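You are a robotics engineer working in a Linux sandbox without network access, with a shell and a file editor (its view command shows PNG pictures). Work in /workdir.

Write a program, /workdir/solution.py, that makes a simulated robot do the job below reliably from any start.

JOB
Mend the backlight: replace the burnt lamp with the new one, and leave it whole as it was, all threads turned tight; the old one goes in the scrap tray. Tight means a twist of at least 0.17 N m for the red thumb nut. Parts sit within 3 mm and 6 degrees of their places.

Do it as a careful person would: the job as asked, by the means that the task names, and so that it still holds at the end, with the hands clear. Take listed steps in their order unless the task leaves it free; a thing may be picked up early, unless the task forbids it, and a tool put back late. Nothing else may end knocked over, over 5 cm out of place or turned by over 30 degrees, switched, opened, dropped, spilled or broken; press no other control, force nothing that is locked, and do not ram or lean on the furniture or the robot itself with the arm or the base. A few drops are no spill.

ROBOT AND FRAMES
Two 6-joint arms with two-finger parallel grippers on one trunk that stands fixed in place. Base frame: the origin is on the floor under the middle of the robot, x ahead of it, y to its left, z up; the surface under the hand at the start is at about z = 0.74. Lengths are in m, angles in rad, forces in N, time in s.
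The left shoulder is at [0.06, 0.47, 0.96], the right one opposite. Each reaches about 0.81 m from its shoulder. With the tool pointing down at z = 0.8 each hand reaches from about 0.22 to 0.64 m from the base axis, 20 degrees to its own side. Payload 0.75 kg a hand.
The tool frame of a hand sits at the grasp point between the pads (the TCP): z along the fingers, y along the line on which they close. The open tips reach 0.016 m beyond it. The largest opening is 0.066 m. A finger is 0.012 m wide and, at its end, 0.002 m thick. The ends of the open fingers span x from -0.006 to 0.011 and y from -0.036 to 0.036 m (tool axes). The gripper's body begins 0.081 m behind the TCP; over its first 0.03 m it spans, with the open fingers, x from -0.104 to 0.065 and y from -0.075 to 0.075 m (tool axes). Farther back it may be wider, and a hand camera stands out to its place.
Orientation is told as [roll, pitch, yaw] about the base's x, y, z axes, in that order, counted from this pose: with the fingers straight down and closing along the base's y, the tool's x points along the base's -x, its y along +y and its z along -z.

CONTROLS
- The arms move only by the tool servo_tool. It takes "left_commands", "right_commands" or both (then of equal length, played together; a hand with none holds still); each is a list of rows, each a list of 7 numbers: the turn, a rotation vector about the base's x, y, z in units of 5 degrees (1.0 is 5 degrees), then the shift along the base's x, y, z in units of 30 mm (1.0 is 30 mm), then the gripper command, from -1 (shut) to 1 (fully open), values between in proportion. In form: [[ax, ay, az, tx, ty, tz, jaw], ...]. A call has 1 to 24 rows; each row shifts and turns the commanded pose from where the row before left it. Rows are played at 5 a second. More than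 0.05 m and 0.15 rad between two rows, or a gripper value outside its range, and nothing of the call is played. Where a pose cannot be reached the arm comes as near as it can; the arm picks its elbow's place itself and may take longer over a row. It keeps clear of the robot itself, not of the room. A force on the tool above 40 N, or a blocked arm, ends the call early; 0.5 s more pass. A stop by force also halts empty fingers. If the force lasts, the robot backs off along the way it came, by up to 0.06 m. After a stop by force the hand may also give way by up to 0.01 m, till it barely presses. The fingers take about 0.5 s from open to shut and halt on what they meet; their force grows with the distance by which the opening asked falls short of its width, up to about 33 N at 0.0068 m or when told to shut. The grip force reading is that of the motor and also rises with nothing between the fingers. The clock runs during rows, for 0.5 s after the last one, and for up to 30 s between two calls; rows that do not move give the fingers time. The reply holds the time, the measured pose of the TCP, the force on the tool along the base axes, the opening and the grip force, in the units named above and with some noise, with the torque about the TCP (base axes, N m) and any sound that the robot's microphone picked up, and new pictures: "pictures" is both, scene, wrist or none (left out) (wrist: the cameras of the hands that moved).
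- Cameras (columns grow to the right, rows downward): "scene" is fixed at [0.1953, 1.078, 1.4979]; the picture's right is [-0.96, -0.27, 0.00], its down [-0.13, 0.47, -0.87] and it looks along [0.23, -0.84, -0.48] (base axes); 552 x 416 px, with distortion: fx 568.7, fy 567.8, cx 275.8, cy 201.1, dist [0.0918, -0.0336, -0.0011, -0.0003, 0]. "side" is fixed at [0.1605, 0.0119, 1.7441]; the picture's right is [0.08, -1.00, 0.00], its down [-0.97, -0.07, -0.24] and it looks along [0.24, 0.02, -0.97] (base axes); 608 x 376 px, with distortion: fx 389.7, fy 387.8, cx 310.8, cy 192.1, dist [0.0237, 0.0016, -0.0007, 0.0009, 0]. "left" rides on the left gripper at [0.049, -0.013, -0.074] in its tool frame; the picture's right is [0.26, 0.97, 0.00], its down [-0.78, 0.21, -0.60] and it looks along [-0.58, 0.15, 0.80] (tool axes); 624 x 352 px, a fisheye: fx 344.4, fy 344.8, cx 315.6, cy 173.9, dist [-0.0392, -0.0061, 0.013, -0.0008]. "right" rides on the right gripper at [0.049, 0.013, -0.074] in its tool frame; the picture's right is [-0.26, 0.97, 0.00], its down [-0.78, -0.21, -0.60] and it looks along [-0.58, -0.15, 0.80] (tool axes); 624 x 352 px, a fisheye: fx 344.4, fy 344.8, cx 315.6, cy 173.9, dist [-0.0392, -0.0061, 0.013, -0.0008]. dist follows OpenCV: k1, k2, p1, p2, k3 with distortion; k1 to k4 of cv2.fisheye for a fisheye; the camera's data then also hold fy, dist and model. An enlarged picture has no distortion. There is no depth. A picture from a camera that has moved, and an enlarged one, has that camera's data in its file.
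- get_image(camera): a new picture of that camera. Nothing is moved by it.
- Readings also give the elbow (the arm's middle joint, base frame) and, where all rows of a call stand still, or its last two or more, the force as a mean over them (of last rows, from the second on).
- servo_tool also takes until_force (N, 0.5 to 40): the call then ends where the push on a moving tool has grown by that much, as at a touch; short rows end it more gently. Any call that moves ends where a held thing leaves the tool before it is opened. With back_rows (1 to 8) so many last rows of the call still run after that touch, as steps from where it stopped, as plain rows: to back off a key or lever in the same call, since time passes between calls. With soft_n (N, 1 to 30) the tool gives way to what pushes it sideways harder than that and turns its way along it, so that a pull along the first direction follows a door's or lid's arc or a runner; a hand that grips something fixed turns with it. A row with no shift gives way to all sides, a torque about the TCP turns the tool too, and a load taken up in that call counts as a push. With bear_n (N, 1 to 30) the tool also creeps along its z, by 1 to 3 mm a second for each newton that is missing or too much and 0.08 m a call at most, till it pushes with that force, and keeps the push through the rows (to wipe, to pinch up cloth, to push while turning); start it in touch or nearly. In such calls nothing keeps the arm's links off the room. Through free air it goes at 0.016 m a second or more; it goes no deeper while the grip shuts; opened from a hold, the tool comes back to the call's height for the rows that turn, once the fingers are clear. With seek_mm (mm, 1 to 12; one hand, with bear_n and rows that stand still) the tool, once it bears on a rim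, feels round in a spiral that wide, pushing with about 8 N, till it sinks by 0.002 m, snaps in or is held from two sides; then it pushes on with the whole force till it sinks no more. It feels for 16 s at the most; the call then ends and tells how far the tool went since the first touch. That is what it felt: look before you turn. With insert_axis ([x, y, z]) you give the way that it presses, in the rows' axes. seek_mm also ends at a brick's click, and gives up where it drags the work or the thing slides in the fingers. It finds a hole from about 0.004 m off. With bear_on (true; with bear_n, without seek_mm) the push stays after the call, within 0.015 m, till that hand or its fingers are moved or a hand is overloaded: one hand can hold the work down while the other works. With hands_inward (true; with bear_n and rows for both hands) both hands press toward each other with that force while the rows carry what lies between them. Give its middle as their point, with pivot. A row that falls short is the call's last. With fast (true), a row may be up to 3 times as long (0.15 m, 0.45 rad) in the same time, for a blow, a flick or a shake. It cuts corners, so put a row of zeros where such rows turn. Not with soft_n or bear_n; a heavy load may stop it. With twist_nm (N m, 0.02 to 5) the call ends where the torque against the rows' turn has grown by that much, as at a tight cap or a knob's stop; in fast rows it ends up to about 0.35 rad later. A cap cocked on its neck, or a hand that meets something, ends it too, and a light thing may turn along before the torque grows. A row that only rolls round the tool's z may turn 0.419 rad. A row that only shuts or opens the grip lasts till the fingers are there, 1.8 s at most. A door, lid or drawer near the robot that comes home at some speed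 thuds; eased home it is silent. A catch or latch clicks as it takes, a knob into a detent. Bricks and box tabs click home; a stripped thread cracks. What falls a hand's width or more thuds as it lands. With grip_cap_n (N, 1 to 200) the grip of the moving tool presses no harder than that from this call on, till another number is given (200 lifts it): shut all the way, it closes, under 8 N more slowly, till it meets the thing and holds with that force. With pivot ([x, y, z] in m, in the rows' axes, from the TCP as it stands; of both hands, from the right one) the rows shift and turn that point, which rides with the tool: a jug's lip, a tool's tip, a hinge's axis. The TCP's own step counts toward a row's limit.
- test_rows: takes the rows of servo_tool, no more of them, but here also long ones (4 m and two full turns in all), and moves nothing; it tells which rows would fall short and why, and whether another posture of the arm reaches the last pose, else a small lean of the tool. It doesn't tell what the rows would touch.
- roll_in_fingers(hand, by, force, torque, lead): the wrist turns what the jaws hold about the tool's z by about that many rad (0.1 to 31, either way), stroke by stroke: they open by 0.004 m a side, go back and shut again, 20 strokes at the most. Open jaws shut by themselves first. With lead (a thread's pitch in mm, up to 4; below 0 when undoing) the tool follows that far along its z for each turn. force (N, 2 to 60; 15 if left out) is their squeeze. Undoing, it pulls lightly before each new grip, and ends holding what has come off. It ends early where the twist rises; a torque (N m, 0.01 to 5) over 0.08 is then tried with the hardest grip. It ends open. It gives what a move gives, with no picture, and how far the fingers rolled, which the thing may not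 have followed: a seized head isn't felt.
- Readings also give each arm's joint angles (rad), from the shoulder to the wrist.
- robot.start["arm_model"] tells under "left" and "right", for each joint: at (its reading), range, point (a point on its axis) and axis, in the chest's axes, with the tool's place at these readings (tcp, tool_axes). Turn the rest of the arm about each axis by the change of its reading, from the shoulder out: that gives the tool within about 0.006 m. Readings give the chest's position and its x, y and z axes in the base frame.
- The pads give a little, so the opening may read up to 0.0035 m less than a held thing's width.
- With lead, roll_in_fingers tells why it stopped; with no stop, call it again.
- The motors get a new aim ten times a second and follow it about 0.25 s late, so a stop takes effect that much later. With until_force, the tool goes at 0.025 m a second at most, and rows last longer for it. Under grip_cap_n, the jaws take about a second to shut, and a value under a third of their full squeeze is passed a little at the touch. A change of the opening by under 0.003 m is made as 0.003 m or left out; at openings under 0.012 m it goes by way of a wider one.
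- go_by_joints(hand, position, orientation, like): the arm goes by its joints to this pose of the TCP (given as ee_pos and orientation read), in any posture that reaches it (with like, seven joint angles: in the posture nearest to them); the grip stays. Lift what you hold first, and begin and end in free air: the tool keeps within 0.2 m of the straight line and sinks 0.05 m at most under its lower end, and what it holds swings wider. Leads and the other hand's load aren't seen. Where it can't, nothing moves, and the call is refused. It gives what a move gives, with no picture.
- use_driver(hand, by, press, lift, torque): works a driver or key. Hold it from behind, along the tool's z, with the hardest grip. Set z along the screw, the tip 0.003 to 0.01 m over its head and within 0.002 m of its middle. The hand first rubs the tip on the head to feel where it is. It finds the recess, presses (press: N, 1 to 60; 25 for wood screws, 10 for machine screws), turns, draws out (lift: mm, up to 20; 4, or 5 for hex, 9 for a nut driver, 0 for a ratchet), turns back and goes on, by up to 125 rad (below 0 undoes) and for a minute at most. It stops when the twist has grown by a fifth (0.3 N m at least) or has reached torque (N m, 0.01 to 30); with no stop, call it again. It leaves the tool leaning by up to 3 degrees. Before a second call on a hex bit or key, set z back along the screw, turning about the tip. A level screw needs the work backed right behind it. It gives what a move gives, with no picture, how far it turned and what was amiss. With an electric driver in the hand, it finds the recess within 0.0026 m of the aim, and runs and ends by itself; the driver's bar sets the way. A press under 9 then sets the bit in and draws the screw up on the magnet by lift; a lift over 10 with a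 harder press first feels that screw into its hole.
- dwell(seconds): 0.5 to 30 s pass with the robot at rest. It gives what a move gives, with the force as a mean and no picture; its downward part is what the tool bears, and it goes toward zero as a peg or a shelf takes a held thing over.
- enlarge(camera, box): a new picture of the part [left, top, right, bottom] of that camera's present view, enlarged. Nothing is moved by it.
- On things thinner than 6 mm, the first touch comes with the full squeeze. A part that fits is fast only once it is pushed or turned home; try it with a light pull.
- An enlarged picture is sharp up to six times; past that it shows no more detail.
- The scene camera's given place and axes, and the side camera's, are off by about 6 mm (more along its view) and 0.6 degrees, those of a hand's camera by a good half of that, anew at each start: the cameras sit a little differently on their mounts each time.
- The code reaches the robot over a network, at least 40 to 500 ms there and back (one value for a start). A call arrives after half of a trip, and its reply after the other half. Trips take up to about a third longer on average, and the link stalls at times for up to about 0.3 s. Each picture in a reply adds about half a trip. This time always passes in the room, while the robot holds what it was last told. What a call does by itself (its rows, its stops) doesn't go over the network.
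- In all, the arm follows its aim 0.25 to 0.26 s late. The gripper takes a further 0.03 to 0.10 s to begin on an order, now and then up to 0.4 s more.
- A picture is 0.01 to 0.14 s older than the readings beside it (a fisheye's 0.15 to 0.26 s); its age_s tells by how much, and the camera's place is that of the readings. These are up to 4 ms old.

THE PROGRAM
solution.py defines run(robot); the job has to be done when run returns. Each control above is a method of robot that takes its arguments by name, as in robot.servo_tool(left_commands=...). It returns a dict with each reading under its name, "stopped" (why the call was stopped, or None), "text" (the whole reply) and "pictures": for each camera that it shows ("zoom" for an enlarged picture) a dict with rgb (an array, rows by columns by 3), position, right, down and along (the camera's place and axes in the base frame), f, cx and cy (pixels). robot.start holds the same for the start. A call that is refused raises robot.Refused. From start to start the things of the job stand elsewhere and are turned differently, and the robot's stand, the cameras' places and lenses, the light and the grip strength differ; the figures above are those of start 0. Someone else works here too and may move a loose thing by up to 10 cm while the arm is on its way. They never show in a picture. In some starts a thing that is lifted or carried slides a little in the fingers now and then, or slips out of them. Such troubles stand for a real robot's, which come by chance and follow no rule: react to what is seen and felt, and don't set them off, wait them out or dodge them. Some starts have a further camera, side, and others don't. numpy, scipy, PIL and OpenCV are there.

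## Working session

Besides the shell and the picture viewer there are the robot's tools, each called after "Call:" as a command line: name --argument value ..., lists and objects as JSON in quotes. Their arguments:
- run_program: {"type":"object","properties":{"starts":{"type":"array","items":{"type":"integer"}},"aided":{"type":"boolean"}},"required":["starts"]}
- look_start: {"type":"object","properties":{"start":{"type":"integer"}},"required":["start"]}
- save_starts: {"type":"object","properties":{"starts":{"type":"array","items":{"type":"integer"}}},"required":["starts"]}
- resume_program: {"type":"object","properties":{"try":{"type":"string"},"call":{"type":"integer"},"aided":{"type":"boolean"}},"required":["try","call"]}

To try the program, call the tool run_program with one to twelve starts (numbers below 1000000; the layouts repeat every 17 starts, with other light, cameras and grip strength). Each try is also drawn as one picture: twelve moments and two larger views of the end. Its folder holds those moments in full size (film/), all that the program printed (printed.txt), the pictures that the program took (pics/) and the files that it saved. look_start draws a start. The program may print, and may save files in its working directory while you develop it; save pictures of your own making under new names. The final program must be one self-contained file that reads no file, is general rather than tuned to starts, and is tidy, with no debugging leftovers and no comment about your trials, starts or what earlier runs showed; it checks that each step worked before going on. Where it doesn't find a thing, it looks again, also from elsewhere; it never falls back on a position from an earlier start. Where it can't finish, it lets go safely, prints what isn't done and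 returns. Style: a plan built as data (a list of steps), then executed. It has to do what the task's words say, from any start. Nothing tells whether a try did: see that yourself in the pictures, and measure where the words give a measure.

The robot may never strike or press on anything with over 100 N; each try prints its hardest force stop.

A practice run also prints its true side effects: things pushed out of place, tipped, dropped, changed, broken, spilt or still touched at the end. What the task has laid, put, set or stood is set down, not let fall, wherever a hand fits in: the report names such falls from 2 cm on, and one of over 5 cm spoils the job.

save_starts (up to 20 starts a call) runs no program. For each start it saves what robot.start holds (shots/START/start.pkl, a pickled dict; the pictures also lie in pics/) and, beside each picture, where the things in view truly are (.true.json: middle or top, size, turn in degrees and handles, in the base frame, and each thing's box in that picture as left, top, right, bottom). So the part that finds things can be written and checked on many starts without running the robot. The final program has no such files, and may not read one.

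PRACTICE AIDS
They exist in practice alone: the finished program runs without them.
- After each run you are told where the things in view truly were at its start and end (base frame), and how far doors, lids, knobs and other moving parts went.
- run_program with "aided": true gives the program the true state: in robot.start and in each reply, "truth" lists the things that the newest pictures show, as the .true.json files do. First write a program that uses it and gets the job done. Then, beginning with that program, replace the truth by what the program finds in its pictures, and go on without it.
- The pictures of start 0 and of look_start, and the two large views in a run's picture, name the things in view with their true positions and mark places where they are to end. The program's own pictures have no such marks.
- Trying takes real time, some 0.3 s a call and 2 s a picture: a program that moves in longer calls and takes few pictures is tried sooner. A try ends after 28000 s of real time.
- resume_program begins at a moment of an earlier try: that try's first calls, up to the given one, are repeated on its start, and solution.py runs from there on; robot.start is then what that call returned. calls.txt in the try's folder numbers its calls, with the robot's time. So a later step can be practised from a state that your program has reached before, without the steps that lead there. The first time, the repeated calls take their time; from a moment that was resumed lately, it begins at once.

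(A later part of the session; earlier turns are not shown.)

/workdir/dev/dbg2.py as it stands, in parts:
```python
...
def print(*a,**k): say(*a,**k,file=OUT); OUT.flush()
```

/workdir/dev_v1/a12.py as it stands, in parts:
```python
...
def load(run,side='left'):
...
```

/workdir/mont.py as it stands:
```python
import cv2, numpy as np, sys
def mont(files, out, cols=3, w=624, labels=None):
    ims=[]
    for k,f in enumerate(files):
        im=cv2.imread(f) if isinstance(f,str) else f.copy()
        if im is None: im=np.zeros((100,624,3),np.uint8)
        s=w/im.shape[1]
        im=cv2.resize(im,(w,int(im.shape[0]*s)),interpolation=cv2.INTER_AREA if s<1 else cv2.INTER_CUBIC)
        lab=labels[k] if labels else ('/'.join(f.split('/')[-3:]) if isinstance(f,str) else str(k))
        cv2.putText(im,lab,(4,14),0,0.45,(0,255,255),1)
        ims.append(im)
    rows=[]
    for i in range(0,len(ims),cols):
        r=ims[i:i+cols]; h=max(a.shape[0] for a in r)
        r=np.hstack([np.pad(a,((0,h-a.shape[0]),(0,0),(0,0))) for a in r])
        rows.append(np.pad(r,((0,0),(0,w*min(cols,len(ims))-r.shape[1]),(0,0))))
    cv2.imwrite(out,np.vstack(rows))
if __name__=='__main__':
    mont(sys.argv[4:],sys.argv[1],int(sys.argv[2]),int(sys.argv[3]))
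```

Call:
run_program --starts '[22,15,24,25,26,28,29,30]' --aided true

```text
start 22: the program ran to its end; ended at 1149 s after 924 calls; force stops 0; side effects: none; picture: runs/045_start22/film.png
truly, at the start (base frame, m): new lamp middle [0.332, -0.128, 0.753], turned -9.0 degrees; white reflector middle [0.475, 0.04, 0.774], turned -90.0 degrees; blue diffuser frame middle [0.475, 0.04, 0.788], turned -90.0 degrees; opal pane middle [0.475, 0.04, 0.796], turned -90.0 degrees; wooden field frame middle [0.475, 0.04, 0.806], turned -90.0 degrees; red thumb nut middle [0.475, 0.108, 0.819], turned -90.0 degrees; red thumb nut middle [0.475, -0.028, 0.819], turned -90.0 degrees; scrap tray top [0.491, -0.179, 0.752], turned -85.0 degrees; backlight base middle [0.475, 0.04, 0.786], turned -90.0 degrees; repair kit board middle [0.45, 0.04, 0.748], turned -90.0 degrees; scrap tray middle [0.491, -0.179, 0.76], turned 95.0 degrees; backlight leaflet middle [0.747, 0.069, 0.873], turned -86.0 degrees
truly, at the end (base frame, m): new lamp middle [0.472, 0.039, 0.769], turned -90.0 degrees; white reflector middle [0.472, 0.039, 0.774], turned -90.0 degrees; blue diffuser frame middle [0.472, 0.039, 0.788], turned -90.0 degrees; opal pane middle [0.472, 0.039, 0.796], turned -90.0 degrees; wooden field frame middle [0.472, 0.039, 0.806], turned -90.0 degrees; red thumb nut middle [0.471, 0.107, 0.819], turned -88.0 degrees; red thumb nut middle [0.472, -0.029, 0.819], turned -142.0 degrees; burnt lamp middle [0.494, -0.176, 0.757], turned -85.0 degrees; scrap tray top [0.491, -0.179, 0.752], turned -85.0 degrees; scrap tray middle [0.491, -0.179, 0.76], turned 95.0 degrees; repair kit board middle [0.45, 0.04, 0.748], turned -90.0 degrees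; backlight base middle [0.472, 0.039, 0.786], turned -90.0 degrees
!! step 12 #491 the thumb nut is not where it was
done #924

start 15: the program ran to its end; ended at 1056 s after 834 calls; force stops 0; side effects: none; picture: runs/045_start15/film.png
truly, at the start (base frame, m): new lamp middle [0.295, -0.266, 0.753], turned -40.0 degrees; white reflector middle [0.425, 0.04, 0.774], turned -90.0 degrees; blue diffuser frame middle [0.425, 0.04, 0.788], turned -90.0 degrees; opal pane middle [0.425, 0.04, 0.796], turned -90.0 degrees; wooden field frame middle [0.425, 0.04, 0.806], turned -90.0 degrees; red thumb nut middle [0.425, 0.108, 0.819], turned -90.0 degrees; red thumb nut middle [0.425, -0.028, 0.819], turned -90.0 degrees; scrap tray top [0.47, -0.195, 0.752], turned 90.0 degrees; backlight base middle [0.425, 0.04, 0.786], turned -90.0 degrees; repair kit board middle [0.4, 0.04, 0.748], turned -90.0 degrees; scrap tray middle [0.47, -0.195, 0.76], turned -90.0 degrees; backlight leaflet middle [0.691, 0.036, 0.873], turned -87.0 degrees
truly, at the end (base frame, m): new lamp middle [0.425, 0.039, 0.769], turned -91.0 degrees; white reflector middle [0.426, 0.038, 0.774], turned -91.0 degrees; blue diffuser frame middle [0.426, 0.038, 0.788], turned -91.0 degrees; opal pane middle [0.426, 0.038, 0.796], turned -91.0 degrees; wooden field frame middle [0.426, 0.038, 0.806], turned -91.0 degrees; red thumb nut middle [0.427, 0.107, 0.819], turned -55.0 degrees; red thumb nut middle [0.424, -0.029, 0.819], turned -87.0 degrees; burnt lamp middle [0.471, -0.195, 0.757], turned -90.0 degrees; scrap tray top [0.47, -0.195, 0.752], turned 90.0 degrees; scrap tray middle [0.47, -0.195, 0.76], turned -90.0 degrees; backlight base middle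 [0.425, 0.039, 0.786], turned -91.0 degrees; repair kit board middle [0.4, 0.04, 0.748], turned -90.0 degrees
done #834

start 24: the program ran to its end; ended at 1521 s after 864 calls; force stops 0; side effects: none; picture: runs/045_start24/film.png
truly, at the start (base frame, m): new lamp middle [0.32, -0.27, 0.753], turned -130.0 degrees; white reflector middle [0.475, 0.04, 0.774], turned -90.0 degrees; blue diffuser frame middle [0.475, 0.04, 0.788], turned -90.0 degrees; opal pane middle [0.475, 0.04, 0.796], turned -90.0 degrees; wooden field frame middle [0.475, 0.04, 0.806], turned -90.0 degrees; red thumb nut middle [0.475, 0.108, 0.819], turned -90.0 degrees; red thumb nut middle [0.475, -0.028, 0.819], turned -90.0 degrees; scrap tray top [0.52, -0.195, 0.752], turned 90.0 degrees; repair kit board middle [0.45, 0.04, 0.748], turned -90.0 degrees; backlight base middle [0.475, 0.04, 0.786], turned -90.0 degrees; scrap tray middle [0.52, -0.195, 0.76], turned -90.0 degrees
truly, at the end (base frame, m): new lamp middle [0.474, 0.039, 0.769], turned 90.0 degrees; white reflector middle [0.474, 0.039, 0.774], turned -90.0 degrees; blue diffuser frame middle [0.474, 0.039, 0.788], turned -90.0 degrees; opal pane middle [0.474, 0.039, 0.796], turned -90.0 degrees; wooden field frame middle [0.474, 0.039, 0.806], turned -90.0 degrees; red thumb nut middle [0.474, 0.107, 0.819], turned -62.0 degrees; red thumb nut middle [0.474, -0.029, 0.819], turned -130.0 degrees; burnt lamp middle [0.52, -0.194, 0.757], turned -90.0 degrees; scrap tray top [0.52, -0.195, 0.752], turned 90.0 degrees; scrap tray middle [0.52, -0.195, 0.76], turned -90.0 degrees; repair kit board middle [0.45, 0.04, 0.748], turned -90.0 degrees; backlight base middle [0.474, 0.039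, 0.786], turned -90.0 degrees
done #864

start 25: the program ran to its end; ended at 1162 s after 854 calls; force stops 0; side effects: none; picture: runs/045_start25/film.png
truly, at the start (base frame, m): new lamp middle [0.326, -0.227, 0.753], turned 42.0 degrees; white reflector middle [0.475, 0.04, 0.774], turned -90.0 degrees; blue diffuser frame middle [0.475, 0.04, 0.788], turned -90.0 degrees; opal pane middle [0.475, 0.04, 0.796], turned -90.0 degrees; wooden field frame middle [0.475, 0.04, 0.806], turned -90.0 degrees; red thumb nut middle [0.475, 0.108, 0.819], turned -90.0 degrees; red thumb nut middle [0.475, -0.028, 0.819], turned -90.0 degrees; scrap tray top [0.52, -0.195, 0.752], turned 90.0 degrees; repair kit board middle [0.45, 0.04, 0.748], turned -90.0 degrees; backlight base middle [0.475, 0.04, 0.786], turned -90.0 degrees; scrap tray middle [0.52, -0.195, 0.76], turned -90.0 degrees; backlight leaflet middle [0.755, 0.02, 0.873], turned -78.0 degrees
truly, at the end (base frame, m): new lamp middle [0.474, 0.039, 0.769], turned -90.0 degrees; white reflector middle [0.475, 0.039, 0.774], turned -89.0 degrees; blue diffuser frame middle [0.474, 0.039, 0.788], turned -89.0 degrees; opal pane middle [0.474, 0.039, 0.796], turned -89.0 degrees; wooden field frame middle [0.474, 0.039, 0.806], turned -89.0 degrees; red thumb nut middle [0.473, 0.107, 0.819], turned -73.0 degrees; red thumb nut middle [0.475, -0.029, 0.819], turned -100.0 degrees; burnt lamp middle [0.521, -0.194, 0.757], turned -90.0 degrees; scrap tray top [0.52, -0.195, 0.752], turned 90.0 degrees; scrap tray middle [0.52, -0.195, 0.76], turned -90.0 degrees; repair kit board middle [0.45, 0.04, 0.748], turned -90.0 degrees; backlight base middle [0.474, 0.039, 0.786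], turned -89.0 degrees
done #854

start 26: the program ran to its end; ended at 1328 s after 784 calls; force stops 0; side effects: none; picture: runs/045_start26/film.png
truly, at the start (base frame, m): new lamp middle [0.346, 0.06, 0.753], turned -17.0 degrees; white reflector middle [0.475, 0.09, 0.774], turned -90.0 degrees; blue diffuser frame middle [0.475, 0.09, 0.788], turned -90.0 degrees; opal pane middle [0.475, 0.09, 0.796], turned -90.0 degrees; wooden field frame middle [0.475, 0.09, 0.806], turned -90.0 degrees; red thumb nut middle [0.475, 0.158, 0.819], turned -90.0 degrees; red thumb nut middle [0.475, 0.022, 0.819], turned -90.0 degrees; scrap tray top [0.377, -0.158, 0.752], turned -70.0 degrees; backlight base middle [0.475, 0.09, 0.786], turned -90.0 degrees; repair kit board middle [0.45, 0.09, 0.748], turned -90.0 degrees; scrap tray middle [0.377, -0.158, 0.76], turned 110.0 degrees; backlight leaflet middle [0.739, 0.056, 0.873], turned -92.0 degrees
truly, at the end (base frame, m): new lamp middle [0.477, 0.091, 0.769], turned -90.0 degrees; white reflector middle [0.477, 0.09, 0.774], turned -90.0 degrees; blue diffuser frame middle [0.477, 0.09, 0.788], turned -90.0 degrees; opal pane middle [0.477, 0.09, 0.796], turned -90.0 degrees; wooden field frame middle [0.477, 0.09, 0.806], turned -90.0 degrees; red thumb nut middle [0.477, 0.159, 0.819], turned -63.0 degrees; red thumb nut middle [0.476, 0.023, 0.819], turned -75.0 degrees; burnt lamp middle [0.378, -0.156, 0.757], turned -70.0 degrees; scrap tray top [0.377, -0.158, 0.752], turned -70.0 degrees; scrap tray middle [0.377, -0.158, 0.76], turned 110.0 degrees; repair kit board middle [0.45, 0.09, 0.748], turned -90.0 degrees; backlight base middle [0.476, 0.091, 0.786], turned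 -90.0 degrees
done #784

start 28: the program crashed; ended at 645 s after 515 calls; force stops 0; side effects: lb pane is still touched; lb field is still touched; picture: runs/045_start28/film.png
truly, at the start (base frame, m): new lamp middle [0.337, -0.189, 0.753], turned 40.0 degrees; white reflector middle [0.475, 0.14, 0.774], turned -90.0 degrees; blue diffuser frame middle [0.475, 0.14, 0.788], turned -90.0 degrees; opal pane middle [0.475, 0.14, 0.796], turned -90.0 degrees; wooden field frame middle [0.475, 0.14, 0.806], turned -90.0 degrees; red thumb nut middle [0.475, 0.208, 0.819], turned -90.0 degrees; red thumb nut middle [0.475, 0.072, 0.819], turned -90.0 degrees; scrap tray top [0.52, -0.095, 0.752], turned 90.0 degrees; scrap tray middle [0.52, -0.095, 0.76], turned -90.0 degrees; backlight base middle [0.475, 0.14, 0.786], turned -90.0 degrees; repair kit board middle [0.45, 0.14, 0.748], turned -90.0 degrees
truly, at the end (base frame, m): new lamp middle [0.441, 0.171, 0.769], turned -90.0 degrees; white reflector middle [0.44, 0.373, 0.766], turned -89.0 degrees; blue diffuser frame middle [0.441, 0.373, 0.78], turned -89.0 degrees; opal pane middle [0.441, 0.373, 0.788], turned -89.0 degrees; wooden field frame middle [0.447, 0.372, 0.799], turned -90.0 degrees; red thumb nut middle [0.36, 0.267, 0.755], turned -41.0 degrees; red thumb nut middle [0.354, 0.068, 0.755], turned -47.0 degrees; burnt lamp middle [0.519, -0.098, 0.757], turned -90.0 degrees; scrap tray top [0.52, -0.095, 0.752], turned 90.0 degrees; backlight base middle [0.441, 0.171, 0.786], turned -90.0 degrees; repair kit board middle [0.45, 0.14, 0.748], turned -90.0 degrees; checkered cloth middle [0.779, 0.527, 0.762], its own corners [[0.739, 0.54, 0.741], [0.687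, 0.487, 0.772], [0.774, 0.432, 0.741], [0.828, 0.593, 0.746]], 22% lying open; backlight leaflet middle [0.746, 0.067, 0.873], turned -95.0 degrees; scrap tray middle [0.52, -0.095, 0.76], turned -90.0 degrees
!! step 9 #390 the left hand was stopped: stopped in row 10 (left hand): the held thing left the tool; the commanded pose is 
!! step 11 #502 the pile of frames has slipped
!! step 11 #506 the pile of frames has slipped
!! step 11 #509 the pile of frames has slipped
!! step 11 #512 the pile of frames has slipped
GAVE UP
Traceback (most recent call last):
  File "solution.py", line 1643, in run
    else: say('GAVE UP'); job.let_go(); return
                          ~~~~~~~~~~^^
  File "solution.py", line 1465, in let_go
    self.set_down(arm, self.shelf if thing is self.pile else self.spot_near(thing, arm.tool, arm))
    ~~~~~~~~~~~~~^^^^^^^^^^^^^^^^^^^^^^^^^^^^^^^^^^^^^^^^^^^^^^^^^^^^^^^^^^^^^^^^^^^^^^^^^^^^^^^^^
  File "solution.py", line 1168, in set_down
    self.check_hold(arm)
    ~~~~~~~~~~~~~~~^^^^^
  File "solution.py", line 1148, in check_hold
    raise Failed("the %s has slipped" % arm.held.name)
<run_path>.Failed: the pile of frames has slipped

start 29: the program ran to its end; ended at 1047 s after 824 calls; force stops 0; side effects: none; picture: runs/045_start29/film.png
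truly, at the start (base frame, m): new lamp middle [0.32, -0.151, 0.753], turned 142.0 degrees; white reflector middle [0.475, 0.04, 0.774], turned -90.0 degrees; blue diffuser frame middle [0.475, 0.04, 0.788], turned -90.0 degrees; opal pane middle [0.475, 0.04, 0.796], turned -90.0 degrees; wooden field frame middle [0.475, 0.04, 0.806], turned -90.0 degrees; red thumb nut middle [0.475, 0.108, 0.819], turned -90.0 degrees; red thumb nut middle [0.475, -0.028, 0.819], turned -90.0 degrees; scrap tray top [0.496, -0.172, 0.752], turned -130.0 degrees; scrap tray middle [0.496, -0.172, 0.76], turned 50.0 degrees; backlight base middle [0.475, 0.04, 0.786], turned -90.0 degrees; repair kit board middle [0.45, 0.04, 0.748], turned -90.0 degrees
truly, at the end (base frame, m): new lamp middle [0.473, 0.039, 0.769], turned -89.0 degrees; white reflector middle [0.473, 0.039, 0.774], turned -89.0 degrees; blue diffuser frame middle [0.473, 0.039, 0.788], turned -89.0 degrees; opal pane middle [0.473, 0.039, 0.796], turned -89.0 degrees; wooden field frame middle [0.473, 0.039, 0.806], turned -89.0 degrees; red thumb nut middle [0.472, 0.107, 0.819], turned -57.0 degrees; red thumb nut middle [0.474, -0.029, 0.819], turned -100.0 degrees; burnt lamp middle [0.497, -0.173, 0.757], turned -130.0 degrees; scrap tray top [0.496, -0.172, 0.752], turned -130.0 degrees; scrap tray middle [0.496, -0.172, 0.76], turned 50.0 degrees; repair kit board middle [0.45, 0.04, 0.748], turned -90.0 degrees; backlight base middle [0.473, 0.039, 0.786], turned -89.0 degrees
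done #824

start 30: the program ran to its end; ended at 1068 s after 827 calls; force stops 0; side effects: none; picture: runs/045_start30/film.png
truly, at the start (base frame, m): new lamp middle [0.31, -0.119, 0.753], turned 99.0 degrees; white reflector middle [0.475, 0.14, 0.774], turned -90.0 degrees; blue diffuser frame middle [0.475, 0.14, 0.788], turned -90.0 degrees; opal pane middle [0.475, 0.14, 0.796], turned -90.0 degrees; wooden field frame middle [0.475, 0.14, 0.806], turned -90.0 degrees; red thumb nut middle [0.475, 0.208, 0.819], turned -90.0 degrees; red thumb nut middle [0.475, 0.072, 0.819], turned -90.0 degrees; scrap tray top [0.457, -0.109, 0.752], turned -96.0 degrees; backlight base middle [0.475, 0.14, 0.786], turned -90.0 degrees; repair kit board middle [0.45, 0.14, 0.748], turned -90.0 degrees; scrap tray middle [0.457, -0.109, 0.76], turned 84.0 degrees; backlight leaflet middle [0.744, 0.142, 0.873], turned -95.0 degrees
truly, at the end (base frame, m): new lamp middle [0.475, 0.139, 0.769], turned 90.0 degrees; white reflector middle [0.476, 0.139, 0.774], turned -90.0 degrees; blue diffuser frame middle [0.475, 0.139, 0.788], turned -90.0 degrees; opal pane middle [0.475, 0.139, 0.796], turned -90.0 degrees; wooden field frame middle [0.475, 0.139, 0.806], turned -90.0 degrees; red thumb nut middle [0.475, 0.207, 0.819], turned -87.0 degrees; red thumb nut middle [0.475, 0.071, 0.819], turned -102.0 degrees; burnt lamp middle [0.458, -0.109, 0.757], turned -96.0 degrees; scrap tray top [0.457, -0.109, 0.752], turned -96.0 degrees; repair kit board middle [0.45, 0.14, 0.748], turned -90.0 degrees; backlight base middle [0.475, 0.139, 0.786], turned -90.0 degrees; scrap tray middle [0.457, -0.109, 0.76], turned 84.0 degrees
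!! step 9 #344 the left hand was stopped: stopped in row 7 (left hand): the held thing left the tool; the commanded pose is n
done #827
```

```bash
cd /workdir; for r in runs/045_*; do echo "== $r"; grep -E "in hand|!!|sight|press" $r/log.txt | cut -c1-150 | head -12; done
```

```text
== runs/045_start15
   #374 in hand burnt lamp [-0.1, -0.0, -2.1] [-0.01, 0.73, 0.56] 1.0 93 w 0.0331
   #477 in hand pile of frames [0.5, -0.2, -4.1] [0.29, -0.14, -0.04] 0.91 175 w 0.0551
== runs/045_start22
   #115 in hand new lamp [0.0, 0.0, -2.4] [0.07, -0.18, 0.04] 0.89 202 w 0.0331
   #398 sight r burnt lamp (488.1 -171.8 751.8|-84.1 t0.0) 0.66 81
   #491 sight l thumb nut (342.8 360.5 748.0|-179.8 t0.0) 0.3 17
  !! #491 Failed('the thumb nut is not where it was') at [('put_on_nut', 1421), ('bring', 1179), ('pick', 1188), ('grip', 1124), ('locate', 1113), ('_
== runs/045_start24
h0.3 h0.0 h0.9 h1.7 h2.7 h3.5 h4.4 h5.2 h5.6    #236 sight l backlight (366.1 109.4 747.6|-91.5 t0.2) 0.72 97
   #412 sight r burnt lamp (516.5 -197.0 752.5|-90.9 t0.0) 0.77 94
== runs/045_start25
   #403 sight r burnt lamp (510.1 -210.4 751.4|-91.4 t0.0) 0.69 84
   #652 in hand thumb nut [-1.5, -1.0, 0.0] [0.0, -0.0, -0.0] 1.0 42 w 0.0232
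== runs/045_start26
   #383 in hand burnt lamp [0.7, -0.1, 1.7] [0.09, -2.1, -0.01] 0.88 79 w 0.033
   #386 in hand burnt lamp [-0.7, 0.0, -1.4] [0.01, 2.17, 0.01] 0.9 81 w 0.033
   #392 sight r burnt lamp (384.1 -161.3 752.1|-69.2 t0.0) 0.77 59
== runs/045_start28
   #91 in hand new lamp [0.1, 0.1, -2.9] [0.13, -0.29, -0.25] 0.93 208 w 0.033
  !! #390 Failed('the left hand was stopped: stopped in row 10 (left hand): the held thing left the tool; the commanded pose is now the measured one')
   #428 in hand burnt lamp [1.2, -0.3, -1.9] [0.08, -4.56, 0.2] 1.0 90 w 0.0334
   #502 in hand pile of frames [0.0, 0.0, 0.0] [0.0, 0.0, 0.0] 0.28 53 w 0.055
  !! #502 Failed('the pile of frames has slipped') at [('refit_pile', 1399), ('thread_on', 1360), ('dip', 1349), ('check_hold', 1148)]
   #506 in hand pile of frames [0.0, 0.0, 0.0] [0.0, 0.0, 0.0] 0.3 58 w 0.055
  !! #506 Failed('the pile of frames has slipped') at [('recover', 1472), ('let_go', 1465), ('set_down', 1168), ('check_hold', 1148)]
   #509 in hand pile of frames [0.0, 0.0, 0.0] [0.0, 0.0, 0.0] 0.24 47 w 0.055
  !! #509 Failed('the pile of frames has slipped') at [('recover', 1472), ('let_go', 1465), ('set_down', 1168), ('check_hold', 1148)]
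   #512 in hand pile of frames [0.0, 0.0, 0.0] [0.0, 0.0, 0.0] 0.29 56 w 0.055
  !! #512 Failed('the pile of frames has slipped') at [('recover', 1472), ('let_go', 1465), ('set_down', 1168), ('check_hold', 1148)]
   #515 in hand pile of frames [0.0, 0.0, 0.0] [0.0, 0.0, 0.0] 0.29 56 w 0.055
== runs/045_start29
h0.3 h-0.0 h0.8 h1.7 h2.5 h3.5 h4.3 h5.2 h6.3 h5.7    #236 in hand thumb nut [-1.8, 0.0, -0.0] [-0.0, -0.0, -0.0] 1.0 38 w 0.0227
   #407 in hand burnt lamp [0.6, -0.1, 2.1] [-0.02, -2.76, 0.09] 0.8 73 w 0.0333
   #410 in hand burnt lamp [-0.7, -0.0, -1.9] [-0.04, 2.89, -0.07] 0.91 95 w 0.0333
   #416 sight r burnt lamp (485.8 -176.7 751.4|-131.6 t0.0) 0.66 81
   #656 in hand thumb nut [-1.3, -1.3, 0.0] [0.0, -0.0, -0.0] 1.0 42 w 0.0231
   #661 in hand thumb nut [1.1, 1.0, -0.0] [-0.0, 0.0, 0.0] 1.0 40 w 0.0231
== runs/045_start30
  !! #344 Failed('the left hand was stopped: stopped in row 7 (left hand): the held thing left the tool; the commanded pose is now the measured one') 
   #386 in hand burnt lamp [-0.2, 0.1, -2.4] [-0.03, -0.03, -0.01] 0.92 84 w 0.033
   #392 sight r burnt lamp (451.8 -112.4 753.7|-96.5 t0.0) 0.79 87
```

```bash
cd /workdir; cat > /tmp/a.py <<'E'
exec(open('/workdir/dev/lib.py').read())
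for run,a,b in (('045_start28',485,516),('045_start15',465,490)):
    s,c=pickle.load(open('/workdir/runs/%s/calls.pkl'%run,'rb'))
    for i in range(a,min(b,len(c)+1)):
        x=c[i-1]; d=x[2]
        T=[(t['name'][:4],t['centre'],t.get('yaw'),t.get('tilt')) for t in d.get('truth',[]) if any(k in t['name'] for k in ('white','blue','opal','wooden'))]
        if x[0]=='enlarge': print('   ',i,T)
        else: print(run[-2:],i,len(x[1].get('left_commands',[])),d.get('t'),d.get('left_ee_pos'),d.get('left_gripper_width'),d.get('left_ft_force'),d.get('stopped'))
E
python3 /tmp/a.py | cut -c1-230; python3 mont.py /tmp/m.png 3 560 runs/045_start28/hand_502.png runs/045_start28/hand_506.png runs/045_start28/hand_515.png
```

```text
28 485 9 615.2 [0.4447, 0.3705, 0.8754] 0.0482 [8.9, -1.8, -0.6] None
28 486 1 615.9 [0.4446, 0.3706, 0.8755] 0.0482 [9.1, -2.5, -1.3] None
    487 [('whit', [0.445, 0.372, 0.766], -89.0, 0), ('blue', [0.445, 0.372, 0.78], -89.0, 0), ('opal', [0.445, 0.372, 0.788], -89.0, 0), ('wood', [0.445, 0.372, 0.798], -89.0, 0)]
28 488 3 617.5 [0.4444, 0.3707, 0.8754] 0.066 [9.4, -2.4, -2.0] None
28 489 5 619.1 [0.447, 0.3702, 0.8345] 0.066 [1.7, 0.3, 3.2] None
28 490 1 619.8 [0.4465, 0.3703, 0.8338] 0.066 [1.7, 0.6, 3.4] None
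    491 [('whit', [0.445, 0.372, 0.766], -89.0, 0), ('blue', [0.445, 0.372, 0.78], -89.0, 0), ('opal', [0.445, 0.372, 0.788], -89.0, 0), ('wood', [0.445, 0.372, 0.798], -89.0, 0)]
28 492 9 622.3 [0.446, 0.3708, 0.7801] 0.066 [1.1, -1.0, 2.0] None
28 493 1 623.1 [0.4454, 0.3705, 0.7783] 0.066 [4.8, -1.5, -1.0] None
28 494 1 623.9 [0.4453, 0.3705, 0.7783] 0.066 [0.1, -0.1, -1.4] None
28 495 3 625.2 [0.4453, 0.3703, 0.7785] 0.055 [1.4, -0.7, -0.7] None
28 496 4 626.6 [0.4422, 0.3713, 0.7888] 0.055 [0.8, 0.0, -8.2] None
28 497 1 627.3 [0.4425, 0.3712, 0.789] 0.055 [0.1, 0.1, -8.7] None
    498 [('whit', [0.442, 0.373, 0.776], -89.0, 1), ('blue', [0.442, 0.373, 0.79], -89.0, 1), ('opal', [0.442, 0.372, 0.798], -89.0, 1), ('wood', [0.442, 0.372, 0.808], -89.0, 1)]
28 499 6 629.8 [0.4402, 0.3703, 0.8644] 0.0557 [-0.8, 0.1, -6.2] None
28 500 13 632.9 [0.4385, 0.1712, 0.8635] 0.055 [-7.8, 6.3, -0.7] None
28 501 1 633.7 [0.4391, 0.1706, 0.8643] 0.055 [-7.6, 5.9, -0.5] None
    502 [('whit', [0.44, 0.373, 0.766], -89.0, 0), ('blue', [0.44, 0.373, 0.78], -89.0, 0), ('opal', [0.44, 0.373, 0.788], -89.0, 0), ('wood', [0.44, 0.172, 0.855], -90.0, 3)]
28 503 12 636.9 [0.446, 0.3685, 0.8663] 0.055 [9.3, -1.3, -3.2] None
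28 504 6 638.6 [0.4462, 0.3705, 0.8076] 0.055 [-5.4, 2.5, 33.0] None
28 505 1 639.4 [0.4463, 0.3705, 0.8076] 0.055 [-5.9, 1.6, 33.2] None
    506 [('whit', [0.44, 0.373, 0.766], -89.0, 0), ('blue', [0.44, 0.373, 0.78], -89.0, 0), ('opal', [0.44, 0.373, 0.788], -89.0, 0), ('wood', [0.446, 0.372, 0.799], -90.0, 4)]
28 507 1 640.4 [0.4465, 0.3704, 0.8077] 0.055 [-6.1, 2.4, 33.3] None
28 508 1 641.1 [0.4467, 0.3704, 0.8077] 0.055 [-6.9, 3.1, 31.9] None
    509 [('whit', [0.44, 0.373, 0.766], -89.0, 0), ('blue', [0.44, 0.373, 0.78], -89.0, 0), ('opal', [0.44, 0.373, 0.788], -89.0, 0), ('wood', [0.446, 0.372, 0.799], -90.0, 4)]
28 510 1 642.0 [0.4473, 0.3704, 0.8076] 0.055 [-4.5, 2.7, 33.6] None
28 511 1 642.8 [0.4475, 0.3704, 0.8077] 0.055 [-5.2, 1.5, 33.5] None
    512 [('whit', [0.44, 0.373, 0.766], -89.0, 0), ('blue', [0.44, 0.373, 0.78], -89.0, 0), ('opal', [0.441, 0.373, 0.788], -89.0, 0), ('wood', [0.447, 0.372, 0.799], -90.0, 4)]
28 513 1 643.7 [0.4476, 0.3704, 0.8077] 0.055 [-5.1, 2.0, 34.6] None
28 514 1 644.5 [0.4478, 0.3703, 0.8077] 0.055 [-5.4, 1.1, 34.0] None
    515 [('whit', [0.44, 0.373, 0.766], -89.0, 0), ('blue', [0.441, 0.373, 0.78], -89.0, 0), ('opal', [0.441, 0.373, 0.788], -89.0, 0), ('wood', [0.447, 0.372, 0.799], -90.0, 4)]
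    465 [('whit', [0.485, 0.271, 0.766], -90.0, 0), ('blue', [0.485, 0.271, 0.78], -90.0, 0), ('opal', [0.485, 0.271, 0.788], -90.0, 0), ('wood', [0.485, 0.271, 0.798], -90.0, 0)]
15 466 9 630.5 [0.4854, 0.2696, 0.7809] 0.0661 [2.2, 0.2, 2.9] None
15 467 1 631.3 [0.4849, 0.2701, 0.779] 0.0661 [6.1, -2.1, -1.0] None
15 468 1 632.1 [0.4847, 0.2702, 0.779] 0.0661 [-1.1, -0.1, -2.4] None
15 469 3 633.5 [0.4848, 0.2706, 0.7794] 0.0551 [1.5, -1.5, -0.7] None
15 470 4 635.0 [0.4822, 0.2708, 0.7904] 0.0551 [0.3, 0.3, -6.4] None
15 471 1 635.8 [0.4825, 0.2707, 0.7909] 0.0551 [2.9, -0.2, -8.2] None
    472 [('whit', [0.483, 0.272, 0.777], -90.0, 1), ('blue', [0.483, 0.272, 0.791], -90.0, 1), ('opal', [0.483, 0.272, 0.799], -90.0, 1), ('wood', [0.483, 0.272, 0.809], -90.0, 1)]
15 473 6 637.8 [0.4809, 0.27, 0.865] 0.0551 [0.8, -0.4, -7.5] None
15 474 12 640.8 [0.3789, 0.114, 0.8679] 0.0551 [-6.7, 7.5, -2.1] None
15 475 1 641.6 [0.3801, 0.1138, 0.8651] 0.0551 [-4.2, 5.2, -0.1] None
15 476 1 642.5 [0.3802, 0.1138, 0.865] 0.0551 [-4.5, 5.4, -0.1] None
    477 [('whit', [0.383, 0.117, 0.844], -90.0, 0), ('blue', [0.383, 0.116, 0.86], -90.0, 0), ('opal', [0.383, 0.116, 0.868], -90.0, 0), ('wood', [0.383, 0.116, 0.878], -90.0, 0)]
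15 478 2 643.7 [0.3826, 0.1136, 0.8596] 0.0551 [0.9, -1.6, 0.8] None
15 479 1 644.5 [0.3821, 0.113, 0.8595] 0.0551 [-2.4, 3.4, -4.1] None
15 480 1 645.3 [0.3821, 0.1128, 0.8597] 0.0551 [-2.7, 2.8, -3.7] None
15 481 1 646.1 [0.3822, 0.1127, 0.8598] 0.0551 [1.4, -0.2, -2.6] None
15 482 1 646.9 [0.3817, 0.1122, 0.8597] 0.0551 [0.2, 0.1, -2.5] None
15 483 1 647.7 [0.3817, 0.1121, 0.8598] 0.0551 [0.5, -1.6, -1.9] None
    484 [('whit', [0.384, 0.114, 0.838], -90.0, 1), ('blue', [0.384, 0.114, 0.855], -90.0, 1), ('opal', [0.384, 0.114, 0.863], -90.0, 1), ('wood', [0.384, 0.114, 0.873], -90.0, 1)]
15 485 1 648.8 [0.3821, 0.1125, 0.8599] 0.0551 [-1.1, 0.9, -4.5] None
15 486 1 649.6 [0.3823, 0.1127, 0.8602] 0.0551 [3.6, -4.3, -2.3] None
15 487 4 651.0 [0.3805, 0.1135, 0.8454] 0.0551 [-1.5, 2.7, 1.2] None
15 488 4 652.4 [0.3817, 0.1134, 0.834] 0.0551 [0.2, -0.3, 1.9] None
15 489 4 653.8 [0.3815, 0.1127, 0.8219] 0.0551 [0.4, -0.1, 1.0] None
```

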